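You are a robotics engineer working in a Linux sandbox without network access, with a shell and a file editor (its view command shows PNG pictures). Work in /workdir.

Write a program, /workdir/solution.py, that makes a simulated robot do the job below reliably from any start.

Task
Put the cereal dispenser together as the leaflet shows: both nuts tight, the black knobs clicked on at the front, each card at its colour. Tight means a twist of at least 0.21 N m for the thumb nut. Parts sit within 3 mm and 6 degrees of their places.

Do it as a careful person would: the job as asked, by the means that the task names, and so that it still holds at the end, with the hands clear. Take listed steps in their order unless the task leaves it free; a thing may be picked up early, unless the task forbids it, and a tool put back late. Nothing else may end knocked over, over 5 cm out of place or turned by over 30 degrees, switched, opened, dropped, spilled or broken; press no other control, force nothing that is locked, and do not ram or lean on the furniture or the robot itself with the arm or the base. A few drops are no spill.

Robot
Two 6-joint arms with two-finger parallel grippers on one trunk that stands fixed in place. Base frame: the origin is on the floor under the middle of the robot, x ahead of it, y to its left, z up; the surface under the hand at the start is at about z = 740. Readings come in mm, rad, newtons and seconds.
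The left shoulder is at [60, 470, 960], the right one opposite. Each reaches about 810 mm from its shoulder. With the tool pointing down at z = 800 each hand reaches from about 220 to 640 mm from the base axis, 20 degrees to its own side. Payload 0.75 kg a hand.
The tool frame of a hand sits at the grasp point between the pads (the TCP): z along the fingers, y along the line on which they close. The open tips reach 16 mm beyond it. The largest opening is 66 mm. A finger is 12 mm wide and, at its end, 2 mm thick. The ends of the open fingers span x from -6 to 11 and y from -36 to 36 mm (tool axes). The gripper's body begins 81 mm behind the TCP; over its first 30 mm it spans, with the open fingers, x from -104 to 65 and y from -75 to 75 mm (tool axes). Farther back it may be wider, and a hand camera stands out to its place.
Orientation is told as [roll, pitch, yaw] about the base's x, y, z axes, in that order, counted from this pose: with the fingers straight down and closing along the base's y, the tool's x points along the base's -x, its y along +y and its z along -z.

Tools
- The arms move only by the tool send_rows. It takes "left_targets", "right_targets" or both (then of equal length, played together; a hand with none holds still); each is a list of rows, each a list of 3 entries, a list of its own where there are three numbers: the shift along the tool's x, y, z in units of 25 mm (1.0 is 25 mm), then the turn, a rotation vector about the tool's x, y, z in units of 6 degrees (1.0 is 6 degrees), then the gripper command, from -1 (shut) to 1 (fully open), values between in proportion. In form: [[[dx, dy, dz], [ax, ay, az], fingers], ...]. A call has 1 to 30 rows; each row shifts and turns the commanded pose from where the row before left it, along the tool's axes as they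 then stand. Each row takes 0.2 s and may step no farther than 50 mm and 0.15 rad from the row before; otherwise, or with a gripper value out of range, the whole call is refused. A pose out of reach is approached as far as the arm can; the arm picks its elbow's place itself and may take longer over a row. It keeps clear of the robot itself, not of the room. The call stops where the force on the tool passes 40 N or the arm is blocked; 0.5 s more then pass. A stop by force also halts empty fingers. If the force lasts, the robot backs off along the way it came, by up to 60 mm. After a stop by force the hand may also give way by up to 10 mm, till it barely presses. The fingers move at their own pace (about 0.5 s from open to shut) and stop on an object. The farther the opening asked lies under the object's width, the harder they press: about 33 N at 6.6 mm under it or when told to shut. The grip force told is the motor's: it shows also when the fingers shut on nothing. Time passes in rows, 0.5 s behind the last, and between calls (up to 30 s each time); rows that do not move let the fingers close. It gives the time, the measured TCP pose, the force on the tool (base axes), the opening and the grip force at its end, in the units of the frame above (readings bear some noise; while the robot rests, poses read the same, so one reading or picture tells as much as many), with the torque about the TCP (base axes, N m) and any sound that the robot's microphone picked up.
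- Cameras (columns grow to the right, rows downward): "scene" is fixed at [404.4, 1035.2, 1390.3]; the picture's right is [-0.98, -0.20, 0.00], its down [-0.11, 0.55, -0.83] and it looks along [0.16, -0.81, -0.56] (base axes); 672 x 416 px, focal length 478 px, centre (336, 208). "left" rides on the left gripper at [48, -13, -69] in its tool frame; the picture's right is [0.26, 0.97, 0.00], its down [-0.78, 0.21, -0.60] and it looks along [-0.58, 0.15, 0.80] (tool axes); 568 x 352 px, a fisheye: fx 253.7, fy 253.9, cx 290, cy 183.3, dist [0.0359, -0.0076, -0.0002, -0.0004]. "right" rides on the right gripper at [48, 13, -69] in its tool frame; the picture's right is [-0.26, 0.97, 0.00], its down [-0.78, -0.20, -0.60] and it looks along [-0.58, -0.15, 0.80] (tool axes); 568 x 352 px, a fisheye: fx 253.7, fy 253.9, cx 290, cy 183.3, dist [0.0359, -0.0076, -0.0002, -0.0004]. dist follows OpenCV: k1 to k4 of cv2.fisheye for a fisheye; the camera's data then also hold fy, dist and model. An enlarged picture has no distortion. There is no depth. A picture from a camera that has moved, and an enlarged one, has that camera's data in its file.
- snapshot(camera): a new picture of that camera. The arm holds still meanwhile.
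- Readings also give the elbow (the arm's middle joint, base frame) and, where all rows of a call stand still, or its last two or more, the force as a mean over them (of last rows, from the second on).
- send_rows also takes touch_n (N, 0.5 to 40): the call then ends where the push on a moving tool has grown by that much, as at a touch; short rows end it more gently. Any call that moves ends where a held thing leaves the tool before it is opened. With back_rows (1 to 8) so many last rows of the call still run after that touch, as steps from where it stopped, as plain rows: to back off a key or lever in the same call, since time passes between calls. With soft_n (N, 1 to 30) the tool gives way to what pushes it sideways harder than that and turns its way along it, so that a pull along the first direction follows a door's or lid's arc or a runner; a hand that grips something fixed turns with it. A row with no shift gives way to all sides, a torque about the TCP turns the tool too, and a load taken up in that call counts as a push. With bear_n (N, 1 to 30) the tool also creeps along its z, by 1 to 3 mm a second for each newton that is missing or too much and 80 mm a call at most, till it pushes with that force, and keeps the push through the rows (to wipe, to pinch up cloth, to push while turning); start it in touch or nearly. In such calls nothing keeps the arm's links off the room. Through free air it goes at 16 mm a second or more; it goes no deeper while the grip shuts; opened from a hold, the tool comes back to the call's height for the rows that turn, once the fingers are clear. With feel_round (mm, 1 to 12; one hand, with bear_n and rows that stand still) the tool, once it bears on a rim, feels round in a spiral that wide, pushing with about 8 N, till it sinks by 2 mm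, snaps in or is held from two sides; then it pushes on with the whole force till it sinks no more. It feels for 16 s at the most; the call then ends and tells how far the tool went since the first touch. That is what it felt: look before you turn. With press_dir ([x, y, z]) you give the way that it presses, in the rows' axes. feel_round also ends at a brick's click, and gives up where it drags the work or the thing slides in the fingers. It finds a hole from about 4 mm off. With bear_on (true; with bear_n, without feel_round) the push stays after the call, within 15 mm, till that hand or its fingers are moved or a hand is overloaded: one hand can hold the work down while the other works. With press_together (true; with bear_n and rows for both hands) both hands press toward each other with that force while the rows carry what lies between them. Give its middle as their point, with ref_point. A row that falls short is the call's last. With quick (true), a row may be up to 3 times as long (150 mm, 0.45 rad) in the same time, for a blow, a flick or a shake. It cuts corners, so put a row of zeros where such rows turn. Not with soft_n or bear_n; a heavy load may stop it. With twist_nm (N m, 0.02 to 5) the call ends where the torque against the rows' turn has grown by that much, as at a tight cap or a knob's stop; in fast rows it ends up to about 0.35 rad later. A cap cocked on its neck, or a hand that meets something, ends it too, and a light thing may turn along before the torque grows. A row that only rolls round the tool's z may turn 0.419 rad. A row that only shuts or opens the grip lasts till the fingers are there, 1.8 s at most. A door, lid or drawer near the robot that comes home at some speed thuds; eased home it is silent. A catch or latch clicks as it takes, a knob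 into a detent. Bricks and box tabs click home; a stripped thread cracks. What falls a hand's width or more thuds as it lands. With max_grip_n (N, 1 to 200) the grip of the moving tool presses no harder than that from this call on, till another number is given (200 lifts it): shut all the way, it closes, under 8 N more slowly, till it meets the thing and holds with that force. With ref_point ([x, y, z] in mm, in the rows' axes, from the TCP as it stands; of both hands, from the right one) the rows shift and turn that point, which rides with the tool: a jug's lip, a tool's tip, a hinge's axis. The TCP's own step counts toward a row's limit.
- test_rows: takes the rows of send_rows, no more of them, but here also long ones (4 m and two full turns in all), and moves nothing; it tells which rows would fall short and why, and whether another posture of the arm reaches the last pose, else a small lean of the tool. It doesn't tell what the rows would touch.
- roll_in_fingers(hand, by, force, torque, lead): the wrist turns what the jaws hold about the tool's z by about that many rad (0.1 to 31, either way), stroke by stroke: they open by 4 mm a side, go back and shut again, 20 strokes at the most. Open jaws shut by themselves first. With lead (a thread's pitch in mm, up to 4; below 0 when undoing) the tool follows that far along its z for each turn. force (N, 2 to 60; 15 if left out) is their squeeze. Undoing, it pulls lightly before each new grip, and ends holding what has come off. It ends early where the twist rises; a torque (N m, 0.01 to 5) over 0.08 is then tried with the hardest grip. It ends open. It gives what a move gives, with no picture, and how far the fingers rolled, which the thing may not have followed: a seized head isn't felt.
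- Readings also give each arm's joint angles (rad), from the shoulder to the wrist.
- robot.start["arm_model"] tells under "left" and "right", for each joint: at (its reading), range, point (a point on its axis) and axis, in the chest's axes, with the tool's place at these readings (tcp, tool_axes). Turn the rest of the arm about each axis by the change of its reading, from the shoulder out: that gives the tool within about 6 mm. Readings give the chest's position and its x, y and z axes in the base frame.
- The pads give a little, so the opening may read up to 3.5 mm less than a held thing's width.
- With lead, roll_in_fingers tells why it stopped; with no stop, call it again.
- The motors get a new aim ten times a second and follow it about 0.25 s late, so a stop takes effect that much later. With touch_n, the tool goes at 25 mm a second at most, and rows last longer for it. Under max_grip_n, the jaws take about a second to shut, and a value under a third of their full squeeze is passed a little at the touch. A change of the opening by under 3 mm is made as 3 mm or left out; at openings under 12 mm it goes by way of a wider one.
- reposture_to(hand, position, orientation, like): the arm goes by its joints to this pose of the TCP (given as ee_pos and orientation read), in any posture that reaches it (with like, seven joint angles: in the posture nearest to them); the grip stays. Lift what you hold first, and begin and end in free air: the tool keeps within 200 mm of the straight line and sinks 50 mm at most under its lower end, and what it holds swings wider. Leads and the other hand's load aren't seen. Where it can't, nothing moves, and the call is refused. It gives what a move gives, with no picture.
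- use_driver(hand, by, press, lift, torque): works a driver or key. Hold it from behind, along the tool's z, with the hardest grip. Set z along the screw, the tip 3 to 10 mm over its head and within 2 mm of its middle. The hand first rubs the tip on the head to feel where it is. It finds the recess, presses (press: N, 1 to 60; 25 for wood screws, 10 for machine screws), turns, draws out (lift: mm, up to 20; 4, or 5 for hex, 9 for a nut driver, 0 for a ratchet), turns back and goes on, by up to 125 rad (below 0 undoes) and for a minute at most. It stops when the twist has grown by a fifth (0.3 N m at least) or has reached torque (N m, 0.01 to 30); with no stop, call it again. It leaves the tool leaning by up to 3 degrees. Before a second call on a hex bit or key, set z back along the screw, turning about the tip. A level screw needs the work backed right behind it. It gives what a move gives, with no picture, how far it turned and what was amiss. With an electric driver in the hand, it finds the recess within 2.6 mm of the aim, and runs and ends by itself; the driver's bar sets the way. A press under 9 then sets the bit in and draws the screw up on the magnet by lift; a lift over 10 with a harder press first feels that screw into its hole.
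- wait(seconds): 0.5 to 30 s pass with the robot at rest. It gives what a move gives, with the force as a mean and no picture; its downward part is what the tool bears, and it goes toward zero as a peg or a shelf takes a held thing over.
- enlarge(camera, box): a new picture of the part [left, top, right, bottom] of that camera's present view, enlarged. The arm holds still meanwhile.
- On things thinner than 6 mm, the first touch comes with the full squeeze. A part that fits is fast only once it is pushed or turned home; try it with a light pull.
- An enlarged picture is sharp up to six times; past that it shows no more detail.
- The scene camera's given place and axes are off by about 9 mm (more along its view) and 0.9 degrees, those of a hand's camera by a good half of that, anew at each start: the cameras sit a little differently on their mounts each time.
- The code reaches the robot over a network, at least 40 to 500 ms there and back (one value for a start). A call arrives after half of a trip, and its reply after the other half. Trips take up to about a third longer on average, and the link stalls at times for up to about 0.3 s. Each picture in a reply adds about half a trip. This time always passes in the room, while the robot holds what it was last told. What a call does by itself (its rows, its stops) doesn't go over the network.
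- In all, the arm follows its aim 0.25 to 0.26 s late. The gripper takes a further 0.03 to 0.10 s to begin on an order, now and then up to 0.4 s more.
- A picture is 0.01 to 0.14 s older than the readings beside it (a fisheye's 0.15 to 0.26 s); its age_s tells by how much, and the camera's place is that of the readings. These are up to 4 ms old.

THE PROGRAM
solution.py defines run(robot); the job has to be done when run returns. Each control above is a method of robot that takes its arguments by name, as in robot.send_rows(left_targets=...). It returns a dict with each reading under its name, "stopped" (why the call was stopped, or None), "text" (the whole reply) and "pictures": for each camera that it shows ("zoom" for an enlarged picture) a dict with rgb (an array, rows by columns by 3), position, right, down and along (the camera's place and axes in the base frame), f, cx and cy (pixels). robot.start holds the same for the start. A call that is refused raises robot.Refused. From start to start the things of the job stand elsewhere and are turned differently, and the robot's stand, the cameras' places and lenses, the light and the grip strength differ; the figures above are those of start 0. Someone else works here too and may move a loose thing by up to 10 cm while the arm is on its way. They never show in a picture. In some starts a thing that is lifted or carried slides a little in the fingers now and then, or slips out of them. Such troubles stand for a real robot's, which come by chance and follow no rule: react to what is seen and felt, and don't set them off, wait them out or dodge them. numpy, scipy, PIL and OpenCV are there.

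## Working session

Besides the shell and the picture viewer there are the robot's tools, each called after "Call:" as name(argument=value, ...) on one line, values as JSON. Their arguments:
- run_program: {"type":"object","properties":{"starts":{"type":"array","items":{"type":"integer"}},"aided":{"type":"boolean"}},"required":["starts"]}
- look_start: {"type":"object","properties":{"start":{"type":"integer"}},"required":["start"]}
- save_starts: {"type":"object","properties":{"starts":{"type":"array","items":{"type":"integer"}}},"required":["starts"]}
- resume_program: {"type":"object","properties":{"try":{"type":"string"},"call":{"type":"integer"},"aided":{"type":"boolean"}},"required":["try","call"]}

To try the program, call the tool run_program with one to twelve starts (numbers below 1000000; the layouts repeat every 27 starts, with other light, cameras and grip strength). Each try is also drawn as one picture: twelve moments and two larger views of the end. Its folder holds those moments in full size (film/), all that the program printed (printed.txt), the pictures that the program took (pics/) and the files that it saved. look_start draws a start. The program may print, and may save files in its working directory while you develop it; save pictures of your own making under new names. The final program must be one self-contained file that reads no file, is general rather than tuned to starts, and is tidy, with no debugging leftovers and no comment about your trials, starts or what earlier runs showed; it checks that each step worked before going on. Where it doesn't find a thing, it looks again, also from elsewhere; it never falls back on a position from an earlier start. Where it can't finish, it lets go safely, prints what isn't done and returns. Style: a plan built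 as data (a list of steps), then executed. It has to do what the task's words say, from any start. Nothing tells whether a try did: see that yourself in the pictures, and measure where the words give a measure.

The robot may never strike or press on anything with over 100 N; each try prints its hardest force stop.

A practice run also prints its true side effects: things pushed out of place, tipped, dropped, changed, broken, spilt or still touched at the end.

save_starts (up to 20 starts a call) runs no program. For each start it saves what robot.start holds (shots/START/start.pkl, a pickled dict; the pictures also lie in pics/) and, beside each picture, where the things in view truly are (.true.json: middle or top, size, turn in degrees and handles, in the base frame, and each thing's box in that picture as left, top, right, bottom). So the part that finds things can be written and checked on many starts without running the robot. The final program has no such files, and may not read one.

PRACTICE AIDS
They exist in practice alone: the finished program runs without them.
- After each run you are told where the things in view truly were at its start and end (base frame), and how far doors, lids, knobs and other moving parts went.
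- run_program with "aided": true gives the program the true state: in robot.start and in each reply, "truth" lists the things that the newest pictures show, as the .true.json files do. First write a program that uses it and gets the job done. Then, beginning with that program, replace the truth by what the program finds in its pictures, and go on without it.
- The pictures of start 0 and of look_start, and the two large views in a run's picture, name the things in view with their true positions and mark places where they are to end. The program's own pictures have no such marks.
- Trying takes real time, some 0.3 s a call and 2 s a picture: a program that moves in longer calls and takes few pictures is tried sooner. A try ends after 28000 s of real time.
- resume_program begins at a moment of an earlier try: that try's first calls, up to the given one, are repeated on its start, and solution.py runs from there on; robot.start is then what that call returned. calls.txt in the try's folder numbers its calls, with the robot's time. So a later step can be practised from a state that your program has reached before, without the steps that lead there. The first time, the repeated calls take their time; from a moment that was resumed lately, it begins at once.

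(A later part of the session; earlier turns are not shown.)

```bash
cd /workdir; cat src/d_vision.py src/f_world.py
```

```text
# ------------------------------------------------------------------------------------------------
# Vision: find shapes on the table, and fit their edges to pictures.
# ------------------------------------------------------------------------------------------------


class View:
    """A picture with its camera's pose T. Blinds are (shape, pose in the camera's frame)."""

    def __init__(self, picture, camera=None):
        self.picture, self.camera, self.blinds = picture, camera, []
        self.q = self.stray = None
        self.rgb = np.ascontiguousarray(picture["rgb"])
        self.height, self.width = self.rgb.shape[:2]
        u, _, v = np.linalg.svd(np.array([picture[k] for k in ("right", "down", "along")]).T)
        self.told = pose(picture["position"], u @ v)
        self.T = self.told if camera is None else camera.T
        self.f, self.fisheye = float(picture["f"]), picture.get("model") == "fisheye"
        self.levels = {}

    def tones(self, level=0):
        """The picture on a scale that lifts dark tones, smoothed for steps of 2 ** level pixels."""
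        if level not in self.levels:
            if level == 0:
                self.levels[0] = cv2.GaussianBlur(np.log(self.rgb.astype(np.float32) + 22), (0, 0), 0.7)
            else:
                self.levels[level] = cv2.GaussianBlur(self.tones(), (0, 0), 0.5 * 2 ** level)
        return self.levels[level]

    def project(self, points):
        c = (np.asarray(points, float) - self.T[:3, 3]) @ self.T[:3, :3]
        p = self.picture
        if self.fisheye:
            r = np.hypot(c[..., 0], c[..., 1]) + 1e-9
            t = np.arctan2(r, c[..., 2])
            k = p["dist"]
            s = t * (1 + t * t * (k[0] + t * t * (k[1] + t * t * (k[2] + t * t * k[3])))) / r
            s = np.where(t < 1.06, s, 1e3)
            return np.stack([p["f"] * s * c[..., 0] + p["cx"], p["fy"] * s * c[..., 1] + p["cy"]], -1) - PIXEL
        z = np.maximum(c[..., 2], 1e-3)
        return np.stack([self.f * c[..., 0] / z + p["cx"], self.f * c[..., 1] / z + p["cy"]], -1)

    def inside(self, uv, border=3):
        return ((uv[..., 0] > border) & (uv[..., 0] < self.width - 1 - border)
                & (uv[..., 1] > border) & (uv[..., 1] < self.height - 1 - border))

    def sees(self, points, own=(), others=()):
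        """Which points are in the picture and not hidden by these (shape, pose) pairs."""
        seen = self.inside(self.project(points))
        blinds = [(shape, self.T @ T, 1.5) for shape, T in self.blinds]
        for shape, T, margin in [(*o, -0.35) for o in own] + blinds + [(*o, 0.8) for o in others]:
            if seen.any() and not shape.clear:
                back = inv(T)
                seen[seen] = ~shape.hides(apply(back, self.T[:3, 3]), apply(back, points[seen]), margin)
        return seen

    def read(self, image, uv):
        flat = np.clip(uv, -1e4, 1e4).reshape(-1, uv.shape[-2], 2).astype(np.float32)
        got = cv2.remap(image, flat, None, cv2.INTER_LINEAR, borderMode=cv2.BORDER_REPLICATE)
        return got.reshape(uv.shape[:-1] + image.shape[2:])

    def colour(self, points, own, others):
        """The median colour at those of a body's points that can be seen, or None."""
        points = points[self.sees(points, [own], others)]
        return np.median(self.read(self.rgb, self.project(points)), 0) if len(points) > 2 else None

    def edge_points(self, bodies, others, most):
        """Points spread evenly over the visible edges, with the edges' directions."""
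        eye = self.T[:3, 3]
        ends = np.concatenate([apply(T, shape.segments(apply(inv(T), eye))) for shape, T in bodies])
        steps = np.linspace(0, 1, 9)[None, :, None]
        fine = ends[:, :1] + (ends[:, 1:] - ends[:, :1]) * steps
        uv = self.project(fine)
        pixels = np.minimum(norm(np.diff(uv, axis=1), axis=2), 300)
        pixels *= self.inside(uv[:, 1:], -60) | self.inside(uv[:, :-1], -60)
        total = np.cumsum(pixels.ravel())
        if total[-1] < 30:
            return np.zeros((0, 3)), np.zeros((0, 3))
        marks = np.arange(1.5, total[-1], max(3.0, total[-1] / most))
        piece = np.searchsorted(total, marks)
        share = 1 - (total[piece] - marks) / pixels.ravel()[piece]
        edge = piece // 8
        way = ends[edge, 1] - ends[edge, 0]
        points = ends[edge, 0] + way * ((piece % 8 + share) / 8)[:, None]
        seen = self.sees(points, bodies, others)
        return points[seen], (way / norm(way, axis=1, keepdims=True))[seen]

    def gauge(self, points, ways, pivot):
        """Pixels, edge normals, and how far each point moves along its normal with a twist."""
        uv = self.project(points)
        slope = np.stack([self.project(points + 0.05 * e) - uv for e in np.eye(3)], 2) / 0.05
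        tangent = np.einsum("nij,nj->ni", slope, ways)
        tangent /= norm(tangent, axis=1, keepdims=True) + 1e-9
        normal = tangent[:, ::-1] * [1, -1]
        pull = np.clip(np.einsum("ni,nij->nj", normal, slope), -60, 60)
        return uv, normal, np.c_[pull, np.cross(points - pivot, pull)]

    def crossings(self, uv, normal, reach, level, keep=5):
        """The strongest picture edges along each normal: their offsets (pixels) and strengths."""
        step = 2 ** level
        k = np.arange(-reach - 2, reach + 3) * step
        tangent = normal[:, ::-1] * [-1, 1]
        line = uv[:, None] + k[None, :, None] * normal[:, None]
        rows = [self.read(self.tones(level), line + s * step * tangent[:, None]) for s in (-2, -1, 0, 1, 2)]
        mean = sum(rows) / 5
        across = norm(mean[:, 2:] - mean[:, :-2], axis=2)
        lengthwise = norm(rows[4] + rows[3] - rows[1] - rows[0], axis=2)[:, 1:-1] / 3
        a, b, c = across[:, :-2], across[:, 1:-1], across[:, 2:]
        backdrop = cv2.blur(across, (11, 1))[:, 1:-1]
        power = np.maximum(0, np.minimum(b - 1.6 * lengthwise[:, 1:-1], 2 * (b - 0.8 * backdrop)) - 0.004)
        strength = power / (power + 0.03) * ((b > a) & (b >= c) & self.inside(line[:, 2:-2], 1))
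        offset = k[2:-2] + step * np.clip((a - c) / (2 * (a - 2 * b + c) - 1e-9), -0.5, 0.5)
        best = np.argsort(-strength, axis=1)[:, :keep]
        return np.take_along_axis(offset, best, 1), np.take_along_axis(strength, best, 1)


PIXEL = 0.5


@dataclass
class Fit:
    move: np.ndarray        # the rigid motion that lays the bodies onto the pictures
    info: np.ndarray        # what the pictures alone tell about a twist about the pivot
    twist: np.ndarray       # the twist that the pictures alone ask for, times info
    match: float            # mean strength of the picture edges right under the model's edges
    count: int              # how many edge points were looked at
    firm: float = 0.0       # the match of those edges that fix the worst matched direction


def fit(views, bodies, pivot, cov, others=(), most=700, starts=24):
    """Move the bodies (shape, pose) as one, within the covariance, onto the pictures' edges."""
    rng = np.random.default_rng(1)
    values, vectors = np.linalg.eigh(cov)
    root = vectors * np.sqrt(np.maximum(values, 1e-12))
    z = np.zeros(6)
    scale = 1.0
    for stage in range(4):
        move = motion(root @ z, pivot)
        placed = [(shape, move @ T) for shape, T in bodies]
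        parts = []
        for view in views:
            points, ways = view.edge_points(placed, others, most if stage else most * 2 // 3)
            if len(points) < 6:
                continue
            uv, normal, J = view.gauge(points, ways, apply(move, pivot))
            doubt = scale * float(np.percentile(norm(J @ root, axis=1), 70))
            wanted = 2.8 * doubt + 3 if stage < 2 else 5
            level = int(np.clip(math.ceil(math.log2(wanted / 30)), 0, 3))
            offset, strength = view.crossings(uv, normal, int(min(40, wanted / 2 ** level + 2)), level)
            blur = np.hypot(0.8 * 2 ** level, 0.22 * norm(J[:, :3], axis=1))
            parts.append((J, offset, strength, blur, np.full(len(J), doubt)))
        if not parts:
            return Fit(np.eye(4), np.zeros((6, 6)), np.zeros(6), 0.0, 0)
        J, offset, strength, blur, doubt = (np.concatenate(p) for p in zip(*parts))
        G = J @ root
        share = min(0.25, 60 / len(J))

        def assign(steps, width):
            miss = (offset - (steps @ G.T)[..., None]).astype(np.float32)
            return miss, strength * np.exp(-0.5 * (miss / width[:, None].astype(np.float32)) ** 2)

        def worth(steps, width):
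            return share * assign(steps, width)[1].max(2).sum(1) - 0.25 * ((steps + z) ** 2).sum(1)

        steps = np.zeros((1, 6))
        widths = [1.6 * blur, blur, blur, blur]
        if stage < 2:
            wide = np.maximum(0.3 * doubt, 1.5 * blur)
            trials = rng.normal(size=(12 * starts, 6)) * scale * rng.uniform(0.4, 1.3, (12 * starts, 1))
            steps = np.vstack([steps, trials[np.argsort(-worth(trials, wide))[:starts >> stage]]])
            widths = [wide ** (1 - t) * blur ** t for t in (0, 0, 0.2, 0.4, 0.6, 0.8, 1, 1)]
        for width in widths:
            miss, near = assign(steps, width)
            near = near ** 2
            total = near.sum(2)
            pull = (near * miss).sum(2) / (total + 1e-9)
            weight = share * total / (total + 0.05) / width ** 2
            H = np.einsum("mn,ni,nj->mij", weight, G, G, optimize=True) + np.eye(6)
            steps = steps + 1.3 * np.linalg.solve(H, ((weight * pull) @ G - steps - z)[..., None])[..., 0]
        best = steps[np.argmax(worth(steps, blur))]
        z = z + best
        scale *= 0.35
    info = (J.T * weight[0]) @ J
    twist = root @ z
    under = assign(best[None], blur)[1].max(2)[0]
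    shares = np.square(J[:, :3] / (norm(J[:, :3], axis=1, keepdims=True) + 1e-9) @ bodies[0][1][:3, :3]).T
    firm = ((shares @ under + 4 * under.mean()) / (shares.sum(1) + 4)).min()
    return Fit(motion(twist, pivot), info, info @ twist + np.linalg.pinv(root.T) @ z, float(under.mean()), len(J), float(firm))


class Floor:
    """The edges that some views show on level planes over a window (x0, x1, y0, y1) of the table."""

    def __init__(self, views, window, cell=2.0, others=()):
        self.views, self.cell, self.others, self.fields = views, cell, others, {}
        self.xs, self.ys = np.arange(window[0], window[1], cell), np.arange(window[2], window[3], cell)

    def field(self, z):
        """Edge strength times the cosine and sine of twice the direction, z over the table."""
        if z in self.fields:
            return self.fields[z]
        size = len(self.xs), len(self.ys)
        xs, ys = (v[0] + self.cell * (1.5 + 4 * np.arange(-(-len(v) // 4))) for v in (self.xs, self.ys))
        grid = np.stack([*np.meshgrid(xs, ys), np.full((len(ys), len(xs)), TABLE + z)], -1)
        total, weights = np.zeros((size[1], size[0], 2), np.float32), np.full(size[::-1], 0.25, np.float32)

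        def fine(coarse):
            return cv2.resize(coarse.astype(np.float32), None, fx=4, fy=4)[:size[1], :size[0]]

        for view in self.views:
            seen = view.sees(grid.reshape(-1, 3), others=self.others).reshape(grid.shape[:2])
            seen = cv2.erode(seen.astype(np.uint8), np.ones((3, 3), np.uint8))
            if seen.sum() < 4:
                continue
            rays = grid - view.T[:3, 3]
            pixels = self.cell * view.f * np.abs(rays[..., 2]) ** 0.5 / norm(rays, axis=2) ** 1.5
            level = int(np.clip(round(math.log2(np.median(pixels[seen > 0]))), 0, 2))
            image = view.read(view.tones(level), fine(view.project(grid)))
            gx, gy = cv2.Sobel(image, cv2.CV_32F, 1, 0, scale=0.25), cv2.Sobel(image, cv2.CV_32F, 0, 1, scale=0.25)
            a, b = (cv2.transform(m, np.ones((1, 3), np.float32)) for m in (gx * gx - gy * gy, 2 * gx * gy))
            square = cv2.magnitude(a, b) + 1e-9
            power = np.maximum(0, np.sqrt(square) - 0.9 * cv2.blur(np.sqrt(square), (7, 7)) - 0.002)
            weight = fine(seen * np.minimum(1, pixels) ** 2)
            total += cv2.merge([a, b]) * (weight * power / (power + 0.02) / square)[..., None]
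            weights += weight
        self.fields[z] = cv2.split(cv2.GaussianBlur(total / weights[..., None], (0, 0), 0.9))
        return self.fields[z]

    def search(self, kind, count):
        """The likeliest upright poses of such a thing on the table, best first, with their scores."""
        ends = np.array(kind.shape.outline, float)
        reach = norm(ends[..., :2], axis=2).max()
        pad = int(reach / self.cell) + 2
        length = norm(ends[:, 1] - ends[:, 0], axis=1)
        marks = (np.arange(72) + 0.5) * length.sum() / 72
        edge = np.searchsorted(np.cumsum(length), marks)
        way = (ends[edge, 1] - ends[edge, 0]) / length[edge, None]
        points = ends[edge, 1] - way * (np.cumsum(length)[edge] - marks)[:, None]
        heights = 3 * (points[:, 2] / 3).round()
        fields = {z: [np.pad(part, pad) for part in self.field(z)] for z in np.unique(heights)}
        rows, columns = len(self.ys), len(self.xs)
        best, best_yaw = np.full((rows, columns), -1e9, np.float32), np.zeros((rows, columns), np.float32)
        first, span = (-110 * DEG, 40 * DEG) if kind is LEAFLET else (0, kind.period)
        turns = max(1, math.ceil(span * reach / (2.6 * self.cell)))
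        for yaw in first + np.arange(turns) * span / turns:
            total = np.zeros((rows, columns), np.float32)
            cells = np.rint(points @ rz(yaw).T / self.cell).astype(int) + pad
            phase = 2 * (np.arctan2(way[:, 1], way[:, 0]) + yaw) + math.pi
            for (i, j, _), z, a in zip(cells, heights, phase):
                for part, factor in zip(fields[z], (math.cos(a), math.sin(a))):
                    cv2.scaleAdd(part[j:j + rows, i:i + columns], factor, total, total)
            best_yaw[total > best] = yaw
            best = np.maximum(best, total)
        found = []
        for _ in range(count):
            j, i = np.unravel_index(np.argmax(best), best.shape)
            found.append((float(best[j, i]) / len(points), on_table(self.xs[i], self.ys[j], float(best_yaw[j, i]))))
            cv2.circle(best, (int(i), int(j)), int(np.clip(0.4 * reach, 16, 60) / self.cell), -1e9, -1)
        return found
# ------------------------------------------------------------------------------------------------
# What the program believes: one Kalman filter over the arms' errors, the cameras and the things.
# ------------------------------------------------------------------------------------------------

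ON_TABLE = np.array([1.0, 1.0, 0.0]), np.array([0.0, 0.0, 1.0])     # how a resting thing can shift and turn


class Thing(Frame):
    def __init__(self, kind):
        super().__init__()
        self.kind, self.seat, self.grip = kind, None, None

    @property
    def body(self):
        return self.kind.shape, self.T

    @property
    def middle(self):
        return apply(self.T, self.kind.shape.middle)

    @property
    def footprint(self):
        return self.kind.footprint(self.T)


def doubts(shift, turn):
    return np.r_[np.broadcast_to(shift, 3), np.broadcast_to(turn, 3) * DEG]


class World:
    def __init__(self, robot):
        self.robot = robot
        self.arms = self.left, self.right = Arm(robot, "left"), Arm(robot, "right")
        self.scene = Frame()
        self.mounts = {arm.side: inv(arm.reading) @ View(robot.start["pictures"][arm.side]).told for arm in self.arms}
        self.reset()

    def reset(self):
        """Know nothing but what the robot tells."""
        self.frames, self.P = [], np.zeros((0, 0))
        self.things, self.table = [], None
        self.gauged = dict.fromkeys(self.mounts, False)
        self.put(self.scene, None, View(self.robot.start["pictures"]["scene"]).told, (9, 9, 16), 0.9)
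        for arm in self.arms:
            arm.nudge(-arm.errors)
            self.admit(arm, ARM_DOUBT)
            self.put(arm.camera, arm, arm.T @ self.mounts[arm.side], (4.5, 4.5, 9), 0.45)

    def block(self, frame):
        first = sum(f.size for f in self.frames[:self.frames.index(frame)])
        return slice(first, first + frame.size)

    def admit(self, frame, sigmas):
        """Give the frame these standard deviations, unrelated to all else."""
        if frame not in self.frames:
            self.frames.append(frame)
            self.P = np.pad(self.P, (0, frame.size))
        at = self.block(frame)
        self.P[at], self.P[:, at] = 0, 0
        self.P[at, at] = np.diag(np.square(sigmas))

    def put(self, frame, parent, T, shift, turn):
        """Believe the frame to be at T and to ride with the parent, within mm and degrees in its own axes."""
        frame.parent, frame.local = parent, T if parent is None else inv(parent.T) @ T
        self.admit(frame, doubts(shift, turn))

    def rest(self, thing, T, shift, turn):
        """Believe the thing to stand on the table at T."""
        self.put(thing, None, on_table(T[0, 3], T[1, 3], yaw_of(T)), shift * ON_TABLE[0] + [0, 0, 0.2],
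                 turn * ON_TABLE[1] + [0.05, 0.05, 0])
        if thing not in self.things:
            self.things.append(thing)
        return thing

    def loosen(self, frame, shift, turn, about=None):
        """Allow that the frame has moved by about so many mm and degrees, in its own axes or in these."""
        at = self.block(frame)
        self.P[at, at] += spread(np.eye(4) if about is None else inv(frame.T) @ about, shift, turn, np.zeros(3))

    def stray(self, arm):
        """The more an arm has moved since the last picture, the less is known of how it strays."""
        moved = np.abs(arm.q - arm.looked_from).max()
        if moved > 0.002:
            kept = 0.85 * math.exp(-moved / 0.5)
            at = slice(self.block(arm).stop - 6, self.block(arm).stop)
            self.P[at] *= kept
            self.P[:, at] *= kept
            self.P[at, at] += np.diag((1 - kept ** 2) * STRAY ** 2)
            arm.nudge(np.r_[np.zeros(18), (kept - 1) * arm.errors[18:]])
            arm.looked_from = arm.q

    def slopes(self, frame, pivot):
        H = np.zeros((6, len(self.P)))
        while frame is not None:
            if frame in self.frames:
                H[:, self.block(frame)] = frame.slopes(pivot)
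            frame = frame.parent
        return H

    def doubt(self, frame, other, pivot):
        """The covariance of the frame's pose as seen from the other, and its slopes."""
        H = self.slopes(frame, pivot) - self.slopes(other, pivot)
        return H @ self.P @ H.T, H

    def learn(self, H, found, floor):
        """Take in a fit, trusting it no more than to the floor's standard deviations."""
        S = H @ self.P @ H.T + np.diag(floor ** 2)
        gain = self.P @ H.T @ np.linalg.inv(np.eye(6) + found.info @ S)
        change = gain @ found.twist
        self.P -= gain @ found.info @ H @ self.P
        self.P = (self.P + self.P.T) / 2
        for frame in self.frames:
            frame.nudge(change[self.block(frame)])

    def of(self, kind):
        return [thing for thing in self.things if thing.kind is kind]

    def riding(self, thing):
        """The things that sit on this one, directly or not."""
        return [t for child in self.things if child.parent is thing for t in (child, *self.riding(child))]

    def other(self, arm):
        return self.left if arm is self.right else self.right

    def bodies(self, but=()):
        return [thing.body for thing in self.things if thing not in but]

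    def view(self, picture, arm=None):
        """A view of the picture that was just taken by this arm's camera, or by the scene camera."""
        for each in self.arms:
            self.stray(each)
        view = View(picture, arm.camera if arm else self.scene)
        if arm:
            view.q, view.stray = arm.q, arm.errors[18:]
        for each in self.arms:
            bodies = each.bodies(each.q, each.width)
            view.blinds += [(shape, inv(view.T) @ T) for shape, T in (bodies[:1] if each is arm else bodies)]
        return view

    def recall(self, view):
        """Bring a view's pose up to date, also if its arm has moved on since."""
        arm = view.camera.parent
        view.T = view.camera.T if arm is None else arm.tool(view.q + view.stray - arm.errors[18:]) @ view.camera.local
        return view

    @contextlib.contextmanager
    def back_at(self, view):
        """Within this, the view's arm counts as being where it took the picture."""
        arm = view.camera.parent or self.left
        now, arm.q = arm.q, arm.q if view.q is None else view.q
        self.stray(arm)
        view.stray = arm.errors[18:]
        yield self.recall(view)
        view.stray, arm.q = arm.errors[18:], now

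    def sight(self, view, things, least=0.3, floor=0.15, **effort):
        """Fit the things, which move as one, to the view, and learn from it if their edges match."""
        with self.back_at(view):
            pivot = np.mean([thing.middle for thing in things], 0)
            cov, H = self.doubt(things[0], view.camera, pivot)
            floors = floor * np.r_[[1.0] * 3, [1 / things[0].kind.shape.radius] * 3]
            found = fit([view], [thing.body for thing in things], pivot, 1.5 * cov + np.diag(4 * floors ** 2),
                        self.bodies(things), **effort)
            if found.match >= least and found.count >= 20:
                self.learn(H, found, floors)
        return found

    def anchor(self, view, thing, T):
        """Take in that the view, as it is posed now, shows the thing at about T, far from where it was expected."""
        seen, before = inv(view.T) @ T, self.P
        for _ in range(4):
            with self.back_at(view):
                self.P, pivot = before.copy(), thing.middle
                info = np.diag(doubts(1.5, 0.8) ** -2)
                twist = twist_of(view.T @ seen @ inv(thing.T), pivot)
                self.learn(self.doubt(thing, view.camera, pivot)[1], Fit(None, info, info @ twist, 1, 0), np.zeros(6))
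```

```bash
cd /workdir; cat src/g_room.py src/h_looks.py
```

```text
# ------------------------------------------------------------------------------------------------
# Clearance and travel. The room is a map of heights, so the way straight up from a clear pose is clear.
# ------------------------------------------------------------------------------------------------

LEEWAY = 55.0       # what the arms keep between them


class Trouble(Exception):
    """A step went wrong in a way that trying it again may mend."""


class Grid:
    """Square cells over all of the table."""
    CORNER, EXTENT = np.array([0.0, -900.0]), np.array([1080.0, 1800.0])

    def __init__(self, cell):
        self.cell, self.size = cell, np.rint(self.EXTENT / cell).astype(int)

    def cells(self, points):
        return np.clip(np.rint((points[..., :2] - self.CORNER) / self.cell).astype(np.int32), 0, self.size - 1)

    def read(self, image, points):
        cells = self.cells(points)
        return image[..., cells[..., 0], cells[..., 1]]

    def paint(self, image, points, value):
        """Fill the points' convex hull."""
        return cv2.fillConvexPoly(image, cv2.convexHull(self.cells(points)[:, ::-1].astype(np.int32)), value)


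class Room:
    GRID = Grid(3.0)

    def __init__(self, w, arm, touched=(), gone=(), alone=False):
        """The room as this arm finds it, or would without the other. Its fingers may meet the touched things."""
        self.arm, self.other = arm, []
        other = w.other(arm)
        if not alone:
            self.expect(other, other.q)
        gone = [*gone, arm.held, other.held]
        self.loose = cv2.dilate(self.heights(w.bodies(gone)), cv2.getStructuringElement(cv2.MORPH_ELLIPSE, (9, 9)))
        self.tight = cv2.dilate(self.heights(w.bodies([*gone, *touched])), np.ones((3, 3), np.uint8))

    def expect(self, other, q):
        """Also keep clear of the other arm at these joint readings."""
        self.other += other.bodies(q, other.width)
        if other.held:
            self.other.append((other.held.kind.shape, other.tool(q) @ other.held.local))

    def heights(self, bodies):
        top = np.full(self.GRID.size, TABLE, np.float32)
        for hull in sorted((apply(T, h) for shape, T in bodies for h in shape.hulls), key=lambda h: h[:, 2].max()):
            self.GRID.paint(top, hull, float(hull[:, 2].max()))
        top[:50] = TABLE + 90       # the robot's own stand
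        return top

    def above(self, heights, points):
        return float((points[:, 2] - self.GRID.read(heights, points)).min())

    def points(self, q, width):
        """Points on the fingers, on the palm and forearm, and on the load."""
        jaws, palm, _, _, forearm = self.arm.bodies(q, width)
        held = self.arm.held
        return (apply(jaws[1], jaws[0].skin(7)), np.vstack([apply(T, shape.skin(22)) for shape, T in (palm, forearm)]),
                apply(jaws[1] @ held.local, held.kind.shape.skin(14)) if held else np.zeros((0, 3)))

    def leeway(self, q, width):
        """How far the arm is from the other one, at least; up to 100."""
        fingers, rest, load = self.points(q, width)
        points = np.vstack([fingers[::4], rest, load])
        distances = [100.0]
        for shape, T in self.other:
            near = points[norm(points - apply(T, shape.middle), axis=1) < shape.radius + 100]
            distances += [float(shape.distance(apply(inv(T), near)).min())] if len(near) else []
        return min(distances)

    def clear(self, q, width, travelling=False):
        """Whether the arm is clear of the things; when travelling, well clear, with its load."""
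        fingers, rest, load = self.points(q, width)
        if travelling:
            return self.above(self.loose, np.vstack([rest, fingers[::2], load])) >= 16
        return self.above(self.tight, fingers) >= 0.5 and self.above(self.loose, rest) >= 4

    def passable(self, a, b, width, leeway):
        count = 2 + int(np.abs((b - a) * [1, 1, 1, 0.5, 0.5, 0.35]).max() / 0.035)
        path = [a + (b - a) * k / (count - 1) for k in sorted(range(count), key=lambda k: (k % 4 != 2, k))]
        return all(self.clear(q, width, True) and self.leeway(q, width) >= leeway for q in path)


def rising(arm, q, height):
    """Joint readings on the way up from q; where the arm can't go straight up, the hand draws back too."""
    path, T = [q], arm.tool(q)
    inward = unit((arm.shoulder - T[:3, 3]) * [1, 1, 0])
    for _ in range(round(height / 15)):
        for back in (0, 5, 12, 25):
            step = arm.solve(shifted(T, 15 * UP + back * inward))
            if step is not None and np.abs(step - path[-1]).max() < 0.5:
                break
        else:
            step = path[-1] - [0, 0.03, 0, 0, 0, 0]
        path.append(step)
        T = arm.tool(step)
    return path


def route(w, arm, goal, width, leeway=LEEWAY):
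    """A clear way for the arm to the goal's joint readings: up, across and down."""
    room = Room(w, arm)
    if room.leeway(goal, width) < leeway:
        return None
    leeway = min(leeway, room.leeway(arm.q, width)) - 4
    ends = [rising(arm, q, 330) for q in (arm.q, goal)]
    lowest = [next((k for k, q in enumerate(path) if room.clear(q, width, True)), None) for path in ends]
    if None in lowest:
        return None
    home = arm.solve(parked(arm))
    for extra, detour in itertools.product((0, 2, 4, 7, 10, 14, 19), (False, True)):
        up, down = (path[:max(k, min(k + extra, extra + 2)) + 1] for path, k in zip(ends, lowest))
        across = [up[-1], down[-1]]
        if detour:
            if extra < 7:
                continue
            across[1:1] = [np.r_[q[0], home[1:3], q[3:]] for q in across]
        if (all(room.passable(a, b, width, leeway) for a, b in zip(across, across[1:]))
                and all(room.leeway(q, width) >= leeway for q in up + down)):
            return up[1:] + across[1:-1] + down[::-1]
    return None


def parked(arm):
    return pose((300, arm.shoulder[1], 1050), aimed(0))


def move(arm, path, speed, **how):
    """Follow the path, and raise Trouble if the robot stops short."""
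    if path is None:
        raise Trouble("a pose is out of reach")
    stopped = arm.follow(path, speed, **how)
    if stopped:
        raise Trouble(f"the {arm.side} arm stopped: {stopped}")


def travel(w, arm, T, opening=None, leeway=LEEWAY):
    """Take the tool to T over all things, sending the other arm out of the way if need be."""
    goal = arm.solve(T)
    if goal is None:
        raise Trouble("a pose is out of reach")
    if np.abs(goal - arm.q).max() < 0.02 and opening in (None, arm.opening):
        return
    width = max(arm.width, opening or 0)
    if arm.lost:
        room, path = Room(w, arm), rising(arm, arm.q, 330)
        free = next((k for k, q in enumerate(path) if room.clear(q, width, True)), 4)
        move(arm, path[1:free + 3], 100, learn=False)
        arm.restate()
    path = route(w, arm, goal, width, leeway)
    other = w.other(arm)
    if path is None and apart(other.T, parked(other))[0] > 30 and apart(T, parked(arm))[0] > 1:
        travel(w, other, parked(other))
        path = route(w, arm, goal, width, leeway)
    if path is None:
        raise Trouble("no clear way was found")
    if opening is not None and opening != arm.opening and len(path) > 5 and arm.T[2, 3] < TABLE + 290:
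        move(arm, path[:4], 200, learn=False)
        path = path[4:]
    move(arm, path, 220 if arm.held else 300, opening=opening)


def make_room(w, arm, path):
    """Send the other arm away if it is near where this one is to go."""
    room, other = Room(w, arm), w.other(arm)
    if min(room.leeway(q, WIDE) for q in path) < LEEWAY:
        travel(w, other, parked(other))


def slide(arm, T, speed=60.0, **how):
    """Take the tool straight to T."""
    move(arm, arm.line(arm.q, T), speed, **how)


def gazing(arm, eye, point):
    """The tool's pose at which its camera is at the eye and has the point in the clear."""
    ray = np.asarray(point, float) - eye
    R = aimed(math.atan2(ray[1], ray[0]) + 8 * DEG * arm.sign, angle_between(ray, -UP) - 17 * DEG)
    return pose(eye - R @ arm.camera.local[:3, 3], R)
# ------------------------------------------------------------------------------------------------
# Looking: pictures, the first survey of the table, and finding things again.
# ------------------------------------------------------------------------------------------------

WHOLE_TABLE = (200, 840, -720, 660)
# Where a hand looks from in the survey: x, y toward its own side of the parts, yaw, tilt, roll.
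FIRST_LOOKS = [(310, 90, 0, 12, 0), (400, 190, -70, 8, 0)]
MORE_LOOKS = [(470, 130, -15, 22, 15), (470, 380, 5, 18, -15), (270, 360, 5, 5, 0), (520, 270, -145, 8, 0)]
SPARE_LOOKS = [(330, 230, -30, 20, 10), (430, 480, -60, 10, 0), (400, 250, 60, 10, 0), (520, 300, -10, 30, 0)]
SURVEY_HEIGHT = 1030
# Where a hand watches the other's work from: back toward the robot, toward its own side, and up.
WATCHING = [(170, 230, 150), (170, 300, 170), (150, 300, 230), (120, 380, 200), (180, 380, 120), (60, 400, 260)]


def snap(w, arm=None):
    name = arm.side if arm else "scene"
    return w.view(w.robot.snapshot(camera=name)["pictures"][name], arm)


def zoom(w, arm, point, radius):
    """A view of the surroundings of the point, by the arm's camera or the scene's; None if it is hidden."""
    name = arm.side if arm else "scene"
    plain = w.view(w.robot.start["pictures"][name], arm)
    around = point + 0.5 * radius * np.vstack([np.eye(3), -np.eye(3)])
    if plain.sees(around).sum() < 2:
        return None
    half = max(1.15 * radius * plain.f / norm(point - plain.T[:3, 3]), 48 if arm else 35)
    if half > 150:
        return snap(w, arm)
    size = np.rint(2 * half * np.array([1 if arm else plain.width / plain.height, 1]))
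    corner = np.clip(np.rint(plain.project(point) - size / 2), 0, [plain.width, plain.height] - size)
    box = [int(v) for v in (*corner, *(corner + size))]
    return w.view(w.robot.enlarge(camera=name, box=box)["pictures"]["zoom"], arm)


def panorama(w):
    """The scene camera's view of the whole table, pieced together from enlargements."""
    plain = snap(w)
    tile, scale = np.array([252, 156]), 8 / 3
    uv = plain.project(list(itertools.product(np.linspace(*WHOLE_TABLE[:2], 20), np.linspace(-660, 560, 30), [780])))
    uv = uv[plain.inside(uv)]
    rgb = cv2.resize(plain.rgb, None, fx=scale, fy=scale, interpolation=cv2.INTER_CUBIC)
    first = uv.min(0) // 3 * 3
    for cell in np.unique((uv - first) // tile, axis=0):
        corner = np.minimum(first + cell * tile, ([plain.width, plain.height] - tile) // 3 * 3)
        picture = w.robot.enlarge(camera="scene", box=[int(v) for v in (*corner, *(corner + tile))])["pictures"]["zoom"]
        (u, v), (rows, columns) = np.rint(corner * scale).astype(int), picture["rgb"].shape[:2]
        patch = rgb[v:v + rows, u:u + columns]
        patch[:] = np.clip(picture["rgb"] * (patch.mean((0, 1)) / picture["rgb"].mean((0, 1))), 0, 255)
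    return w.view(dict(picture, rgb=rgb, cx=picture["cx"] + u, cy=picture["cy"] + v))


def gauge_mount(w, arm):
    """Learn from the fingers' edges how the camera sits on the hand."""
    view = w.view(w.robot.enlarge(camera=arm.side, box=[170, 90, 410, 330])["pictures"]["zoom"], arm)
    view.blinds = []
    fingers = Thing(Kind("fingers", finger_edges(arm.width), 0, 1))
    fingers.parent = arm
    found = w.sight(view, [fingers], 0.6, 0.1, starts=96)
    note("fingers", arm.side, round(found.match, 2), arm.camera.local[:3, 3].round(1))  #dbg
    return found.match >= 0.6


def judge(w, views, kind, T, but=(), slack=3.0):
    """How well such a thing, standing at about T, matches the views, and its best pose."""
    pivot, others = T[:3, 3], w.bodies(but)
    cov = spread(T, (slack, slack, 0.7), (0.2, 0.2, 70 * slack / kind.shape.radius if kind.period else 0), pivot)
    found = fit(views, [(kind.shape, T)], pivot, cov, others, most=250, starts=8)
    return found.match * min(1.0, found.count / 70), right_way_round(views, kind, found.move @ T, others)


def right_way_round(views, kind, T, others):
    """T, or T turned to the pose that looks nearly the same, whichever shows the marks better."""
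    if not kind.shape.marks:
        return T
    poses = T, T @ (pose((0, 2 * PADDLES, 0), rz(math.pi)) if kind is WHEEL else pose(R=rz(math.pi / 2)))
    matches = [fit(views, [(kind.shape.marks_alone, P)], P[:3, 3], spread(P, 0.4, 0.3, P[:3, 3]), others,
                   most=120, starts=2).match for P in poses]
    note("way round", kind.name, np.round(matches, 2), level=2)  #dbg
    return poses[int(matches[1] > matches[0] + 0.02)]


def taken_up(w, kind, T, but=()):
    """Whether another known thing stands where such a thing at T would."""
    return any(gap(kind.footprint(T), thing.footprint) < -8 for thing in w.things
               if thing not in but and thing.parent not in w.arms)


def candidates(w, floor, kind, count, but=()):
    """Likely poses of such a thing where no other stands, as (match, pose), best first."""
    found = []
    for score, T in floor.search(kind, count + 3):
        if len(found) < count and not taken_up(w, kind, T, but):
            match, T = judge(w, floor.views, kind, T, but, 1.5 * floor.cell)
            found.append((match + score, match, T))
    found.sort(key=lambda c: -c[0])
    note("candidates", kind.name, *[f"{c[0] - c[1]:.2f}/{c[1]:.2f}@{c[2][:2, 3].round()}" for c in found], level=2)  #dbg
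    return [c[1:] for c in found]


def discover(w, views, kinds, least, cell):
    """Add the things of these kinds that the views show and that aren't known yet."""
    floor = Floor([w.recall(view) for view in views], WHOLE_TABLE, cell, [thing.body for thing in w.of(LEAFLET)])
    for kind in kinds:
        if len(w.of(kind)) == kind.count:
            continue
        for match, T in candidates(w, floor, kind, kind.count + 2):
            if match >= least * kind.plain and len(w.of(kind)) < kind.count and not taken_up(w, kind, T):
                thing = w.rest(Thing(kind), T, 20, 4)
                w.anchor(max(views, key=lambda view: len(view.edge_points([thing.body], (), 700)[0])), thing, T)
                for view in views:
                    w.sight(view, [thing], 0.8 * least * kind.plain, most=300, starts=8)


def discover_leaflet(w, views):
    """Add the leaflet, which stands behind the parts and faces the robot, if the views show it."""
    best = 0.0, None
    for _, T in Floor([w.recall(view) for view in views], (560, 840, -640, 640), 4.0).search(LEAFLET, 12):
        if not taken_up(w, LEAFLET, T):
            cov = spread(T, (35, 6, 1), (0.2, 0.2, 1.5), T[:3, 3])
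            found = fit(views, [(LEAFLET.shape, T)], T[:3, 3], cov, w.bodies(), most=200, starts=16)
            best = max(best, (found.match, found.move @ T), key=lambda c: c[0])
    note("leaflet", round(best[0], 2), None if best[1] is None else best[1][:2, 3])  #dbg
    if best[0] >= 0.33:
        w.rest(Thing(LEAFLET), best[1], 3, 1)


def spot_bridge(view):
    """The bridge's best match in a view whose pose is still uncertain, and its pose there."""
    best = 0.0, None
    for _, T in Floor([view], (240, 640, -420, 420), 4.0).search(BRIDGE, 4):
        pivot = T[:3, 3]
        ray = unit(pivot - view.T[:3, 3])
        cov = spread(T, (9, 5, 1), (4, 4, 2.5), pivot) + np.pad(np.outer(ray, ray) * 18 ** 2, (0, 3))
        found = fit([view], [(BRIDGE.shape, T)], pivot, cov, starts=40)
        if found.match > best[0] and found.count > 170:
            best = found.match, found.move @ T
    return best


def register(w, view):
    """Lay a view onto the known things, then learn from each of them. Tells whether that worked."""
    things = [thing for thing in w.things if thing.kind not in (LEAFLET, HOPPER)]
    found = w.sight(view, things, 0.45, 1.5, starts=64)
    note("register", round(found.match, 2), found.count, level=2)  #dbg
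    if found.match < 0.45 or found.count < 60:
        return False
    for thing in things:
        w.sight(view, [thing], 0.42, most=300, starts=8)
    return True


def survey_look(w, arm, middle, look, opening=WIDE):
    """A view from one of the survey's poses, or from as near to it as the arm reaches."""
    x, y, yaw, tilt, roll = look
    side = -arm.sign
    T = pose((x, middle + y * side, SURVEY_HEIGHT), aimed(yaw * side * DEG, tilt * DEG) @ rx(roll * side * DEG))
    inward = (parked(arm)[:3, 3] - T[:3, 3]) / 12
    T = next(shifted(T, k * inward) for k in range(13) if k == 12 or arm.solve(shifted(T, (k - 1) * inward)) is not None)
    travel(w, arm, T, opening)
    return snap(w, arm)


def find_bearings(w, arm):
    """Look from one place after another till the bridge is seen. Gives that view and the others."""
    views = []
    for look in FIRST_LOOKS + SPARE_LOOKS + MORE_LOOKS:
        views.append(survey_look(w, arm, 0, look))
        if len(views) == 1 or not w.gauged[arm.side]:
            w.gauged[arm.side] = gauge_mount(w, arm)
        match, T = spot_bridge(w.recall(views[-1]))
        note("bridge", arm.side, round(match, 2))  #dbg
        if match >= 0.66:
            bridge = (w.of(BRIDGE) or [w.rest(Thing(BRIDGE), T, 60, 15)])[0]
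            w.anchor(views[-1], bridge, min(BRIDGE.variants(T), key=lambda P: apart(P, bridge.T)[1]))
            w.sight(views[-1], [bridge])
            return views[-1], views[:-1]
    raise Trouble("the bridge was not seen")


def recalibrate(w, views):
    """Learn everything anew from the views, now that the errors are roughly known. Gives those that fit."""
    for arm in w.arms:
        arm.nudge(np.r_[np.zeros(6), -arm.errors[6:]])
        w.admit(arm, np.r_[[0.8 * DEG] * 6, ARM_DOUBT[6:]])
    w.admit(w.scene, doubts(10, 0.6))
    for thing in w.things:
        w.rest(thing, thing.T, 3, 1)
    return [view for view in views if register(w, view)]


def survey(w):
    """Find all things, and with them the errors of the arms and the cameras."""
    w.reset()
    for arm in sorted(w.arms, key=lambda arm: arm.sign):
        travel(w, arm, parked(arm), WIDE)
    placed, others = [], [panorama(w)]
    for arm in w.arms:
        first, earlier = find_bearings(w, arm)
        placed.append(first)
        others += earlier + [survey_look(w, arm, w.of(BRIDGE)[0].T[1, 3], look) for look in FIRST_LOOKS[1:] + MORE_LOOKS]
        travel(w, arm, parked(arm), 24)
        gauge_mount(w, arm)
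    others = others[1:] + others[:1]
    for least in (0.55, 0.48):
        discover(w, placed, (STAND, LID, CHUTE, FULL_RACK, WHEEL), least, 3.0)
        placed += [view for view in others if view not in placed and register(w, view)]
    discover(w, placed, (STAND, PAN, LID, CHUTE, FULL_RACK, WHEEL), 0.4, 3.0)
    placed = recalibrate(w, placed + [view for view in others if view not in placed])
    for look in [None] + SPARE_LOOKS:
        for arm in w.arms if look else ():
            view = survey_look(w, arm, w.of(BRIDGE)[0].T[1, 3], look)
            placed += [view] if register(w, view) else []
            travel(w, arm, parked(arm))
        if not w.of(LEAFLET):
            discover_leaflet(w, placed)
        discover(w, placed, KIT, 0.34, 2.0)
        missing = [kind.name for kind in (*KIT, LEAFLET) if len(w.of(kind)) < kind.count]
        if not missing:
            break
    else:
        raise Trouble("not found: " + ", ".join(missing))
    w.table = surely_table(w)
    unpack_rack(w)
    dump_views(w, placed)  #dbg


def surely_table(w):
    """The corners of the rectangle round all things, square to the leaflet and so to the table."""
    R = w.of(LEAFLET)[0].T[:2, :2]
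    corners = np.vstack([thing.footprint for thing in w.things]) @ R
    low, high = corners.min(0), corners.max(0)
    return rect(*(high - low) / 2, 0, *(high + low) / 2)[:, :2] @ R.T


def unpack_rack(w):
    """From now on, take the rack and the two cards in it as three things."""
    rack = w.of(FULL_RACK)[0]
    rack.kind = RACK
    w.rest(rack, min(RACK.variants(rack.T), key=lambda T: -T[0, 1]), 1.5, 1.5)
    for k in (-1, 1):
        card = Thing(CARD)
        w.put(card, rack, rack.T @ pose((0, 24 * k, 5)), (0.6, 0.4, 0.2), (1, 0.2, 0.5))
        w.things.append(card)


def colour_of(w, views, thing, points):
    """The colour at these points of the thing, over all views that show them."""
    seen = [w.recall(view).colour(apply(thing.T, points), thing.body, w.bodies([thing])) for view in views if view]
    seen = [colour for colour in seen if colour is not None]
    return np.median(seen, 0) if seen else None


def observe(w, things, point, radius, cameras, **effort):
    """Learn where the things are from these arms' cameras (None: the scene's). Gives how well each matched."""
    views = [view for view in (zoom(w, arm, point, radius) for arm in cameras) if view]
    keep_case(w, things, views)  #dbg
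    matches = [locate(w, thing, views, **effort) for thing in things]
    dump_views(w, views, things[0].kind.name)  #dbg
    return matches, views


def locate(w, thing, views, **effort):
    """Fit the thing to all the views at once, then learn from each. Gives how well it matched."""
    pivot, least = thing.middle, 0.33 * thing.kind.plain
    cov, H = w.doubt(thing, thing.parent, pivot)
    floor = doubts(0.8, 0.8 / thing.kind.shape.radius / DEG)
    together = fit([w.recall(view) for view in views], [thing.body], pivot, 1.5 * cov + np.diag(floor ** 2),
                   w.bodies([thing]), most=400, **effort)
    if together.match >= least and together.count >= 20:
        w.learn(H, together, 2 * floor)
    fits = [w.sight(view, [thing], least, starts=8) for view in views]
    note("see", thing.kind.name, f"all {together.match:.2f} {together.firm:.2f} {(twist_of(together.move, pivot) * [1, 1, 1, 57, 57, 57]).round(1)}", *[f"{view_name(w, v)} {f.match:.2f} {f.firm:.2f}/{f.count} {(twist_of(f.move, pivot) * [1, 1, 1, 57, 57, 57]).round(1)}" for v, f in zip(views, fits)], level=2)  #dbg
    return sum(found.firm * found.count for found in fits) / (10 + sum(found.count for found in fits)) / thing.kind.plain


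def watch(w, arm, point, busy=None):
    """Take a free hand to where its camera sees the point, clear of where the other is to be. Tells if it could."""
    room = Room(w, arm, alone=True)
    if busy is not None:
        room.expect(w.other(arm), busy)
    for back, aside, up in WATCHING:
        T = gazing(arm, point + (-back, -aside * arm.sign, up), point)
        q = arm.solve(T)
        if q is not None and room.clear(q, WIDE, True) and room.leeway(q, WIDE) > LEEWAY + 10:
            if busy is None or route(w, arm, q, WIDE):
                travel(w, arm, T, WIDE)
                return True
    return False


def find_again(w, thing, near):
    """Search for a thing that isn't where it was, from more and more places."""
    kind, views = thing.kind, []
    near = np.array([near[0], near[1], TABLE + 10])
    arm = min(w.arms, key=lambda arm: norm(arm.shoulder - near) + 1000 * bool(arm.held))
    outward = math.atan2(*(near - arm.shoulder)[1::-1])
    for reach, turn in ((150, 0), (170, 0.9), (220, -0.9), (600, 0)):
        for back in (130, 200, 270, 340):
            T = gazing(arm, near + rz(outward + turn) @ [-back, 0, 0] + 300 * UP, near)
            if arm.solve(T) is not None:
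                with contextlib.suppress(Trouble):
                    travel(w, arm, T, None if arm.held else WIDE)
                    views.append(snap(w, arm))
                break
        views += [view for view in [zoom(w, None, near, reach) if reach < 300 else panorama(w)] if view]
        window = np.clip(np.repeat(near[:2], 2) + reach * np.array([-1, 1, -1, 1]), *np.reshape(WHOLE_TABLE, (2, 2)).T.repeat(2, 1))
        floor = Floor([w.recall(view) for view in views], window, 2.0, [t.body for t in w.of(LEAFLET)])
        for match, T in candidates(w, floor, kind, 3, [thing, *w.riding(thing)])[:1]:
            if match >= 0.38 * kind.plain:
                w.rest(thing, T, 2, 2)
                for view in views:
                    w.sight(view, [thing], 0.33 * kind.plain)
                note("found again", kind.name, T[:2, 3].round(), round(match, 2))  #dbg
                return
    raise Trouble(f"the {kind.name} was not found again")
```

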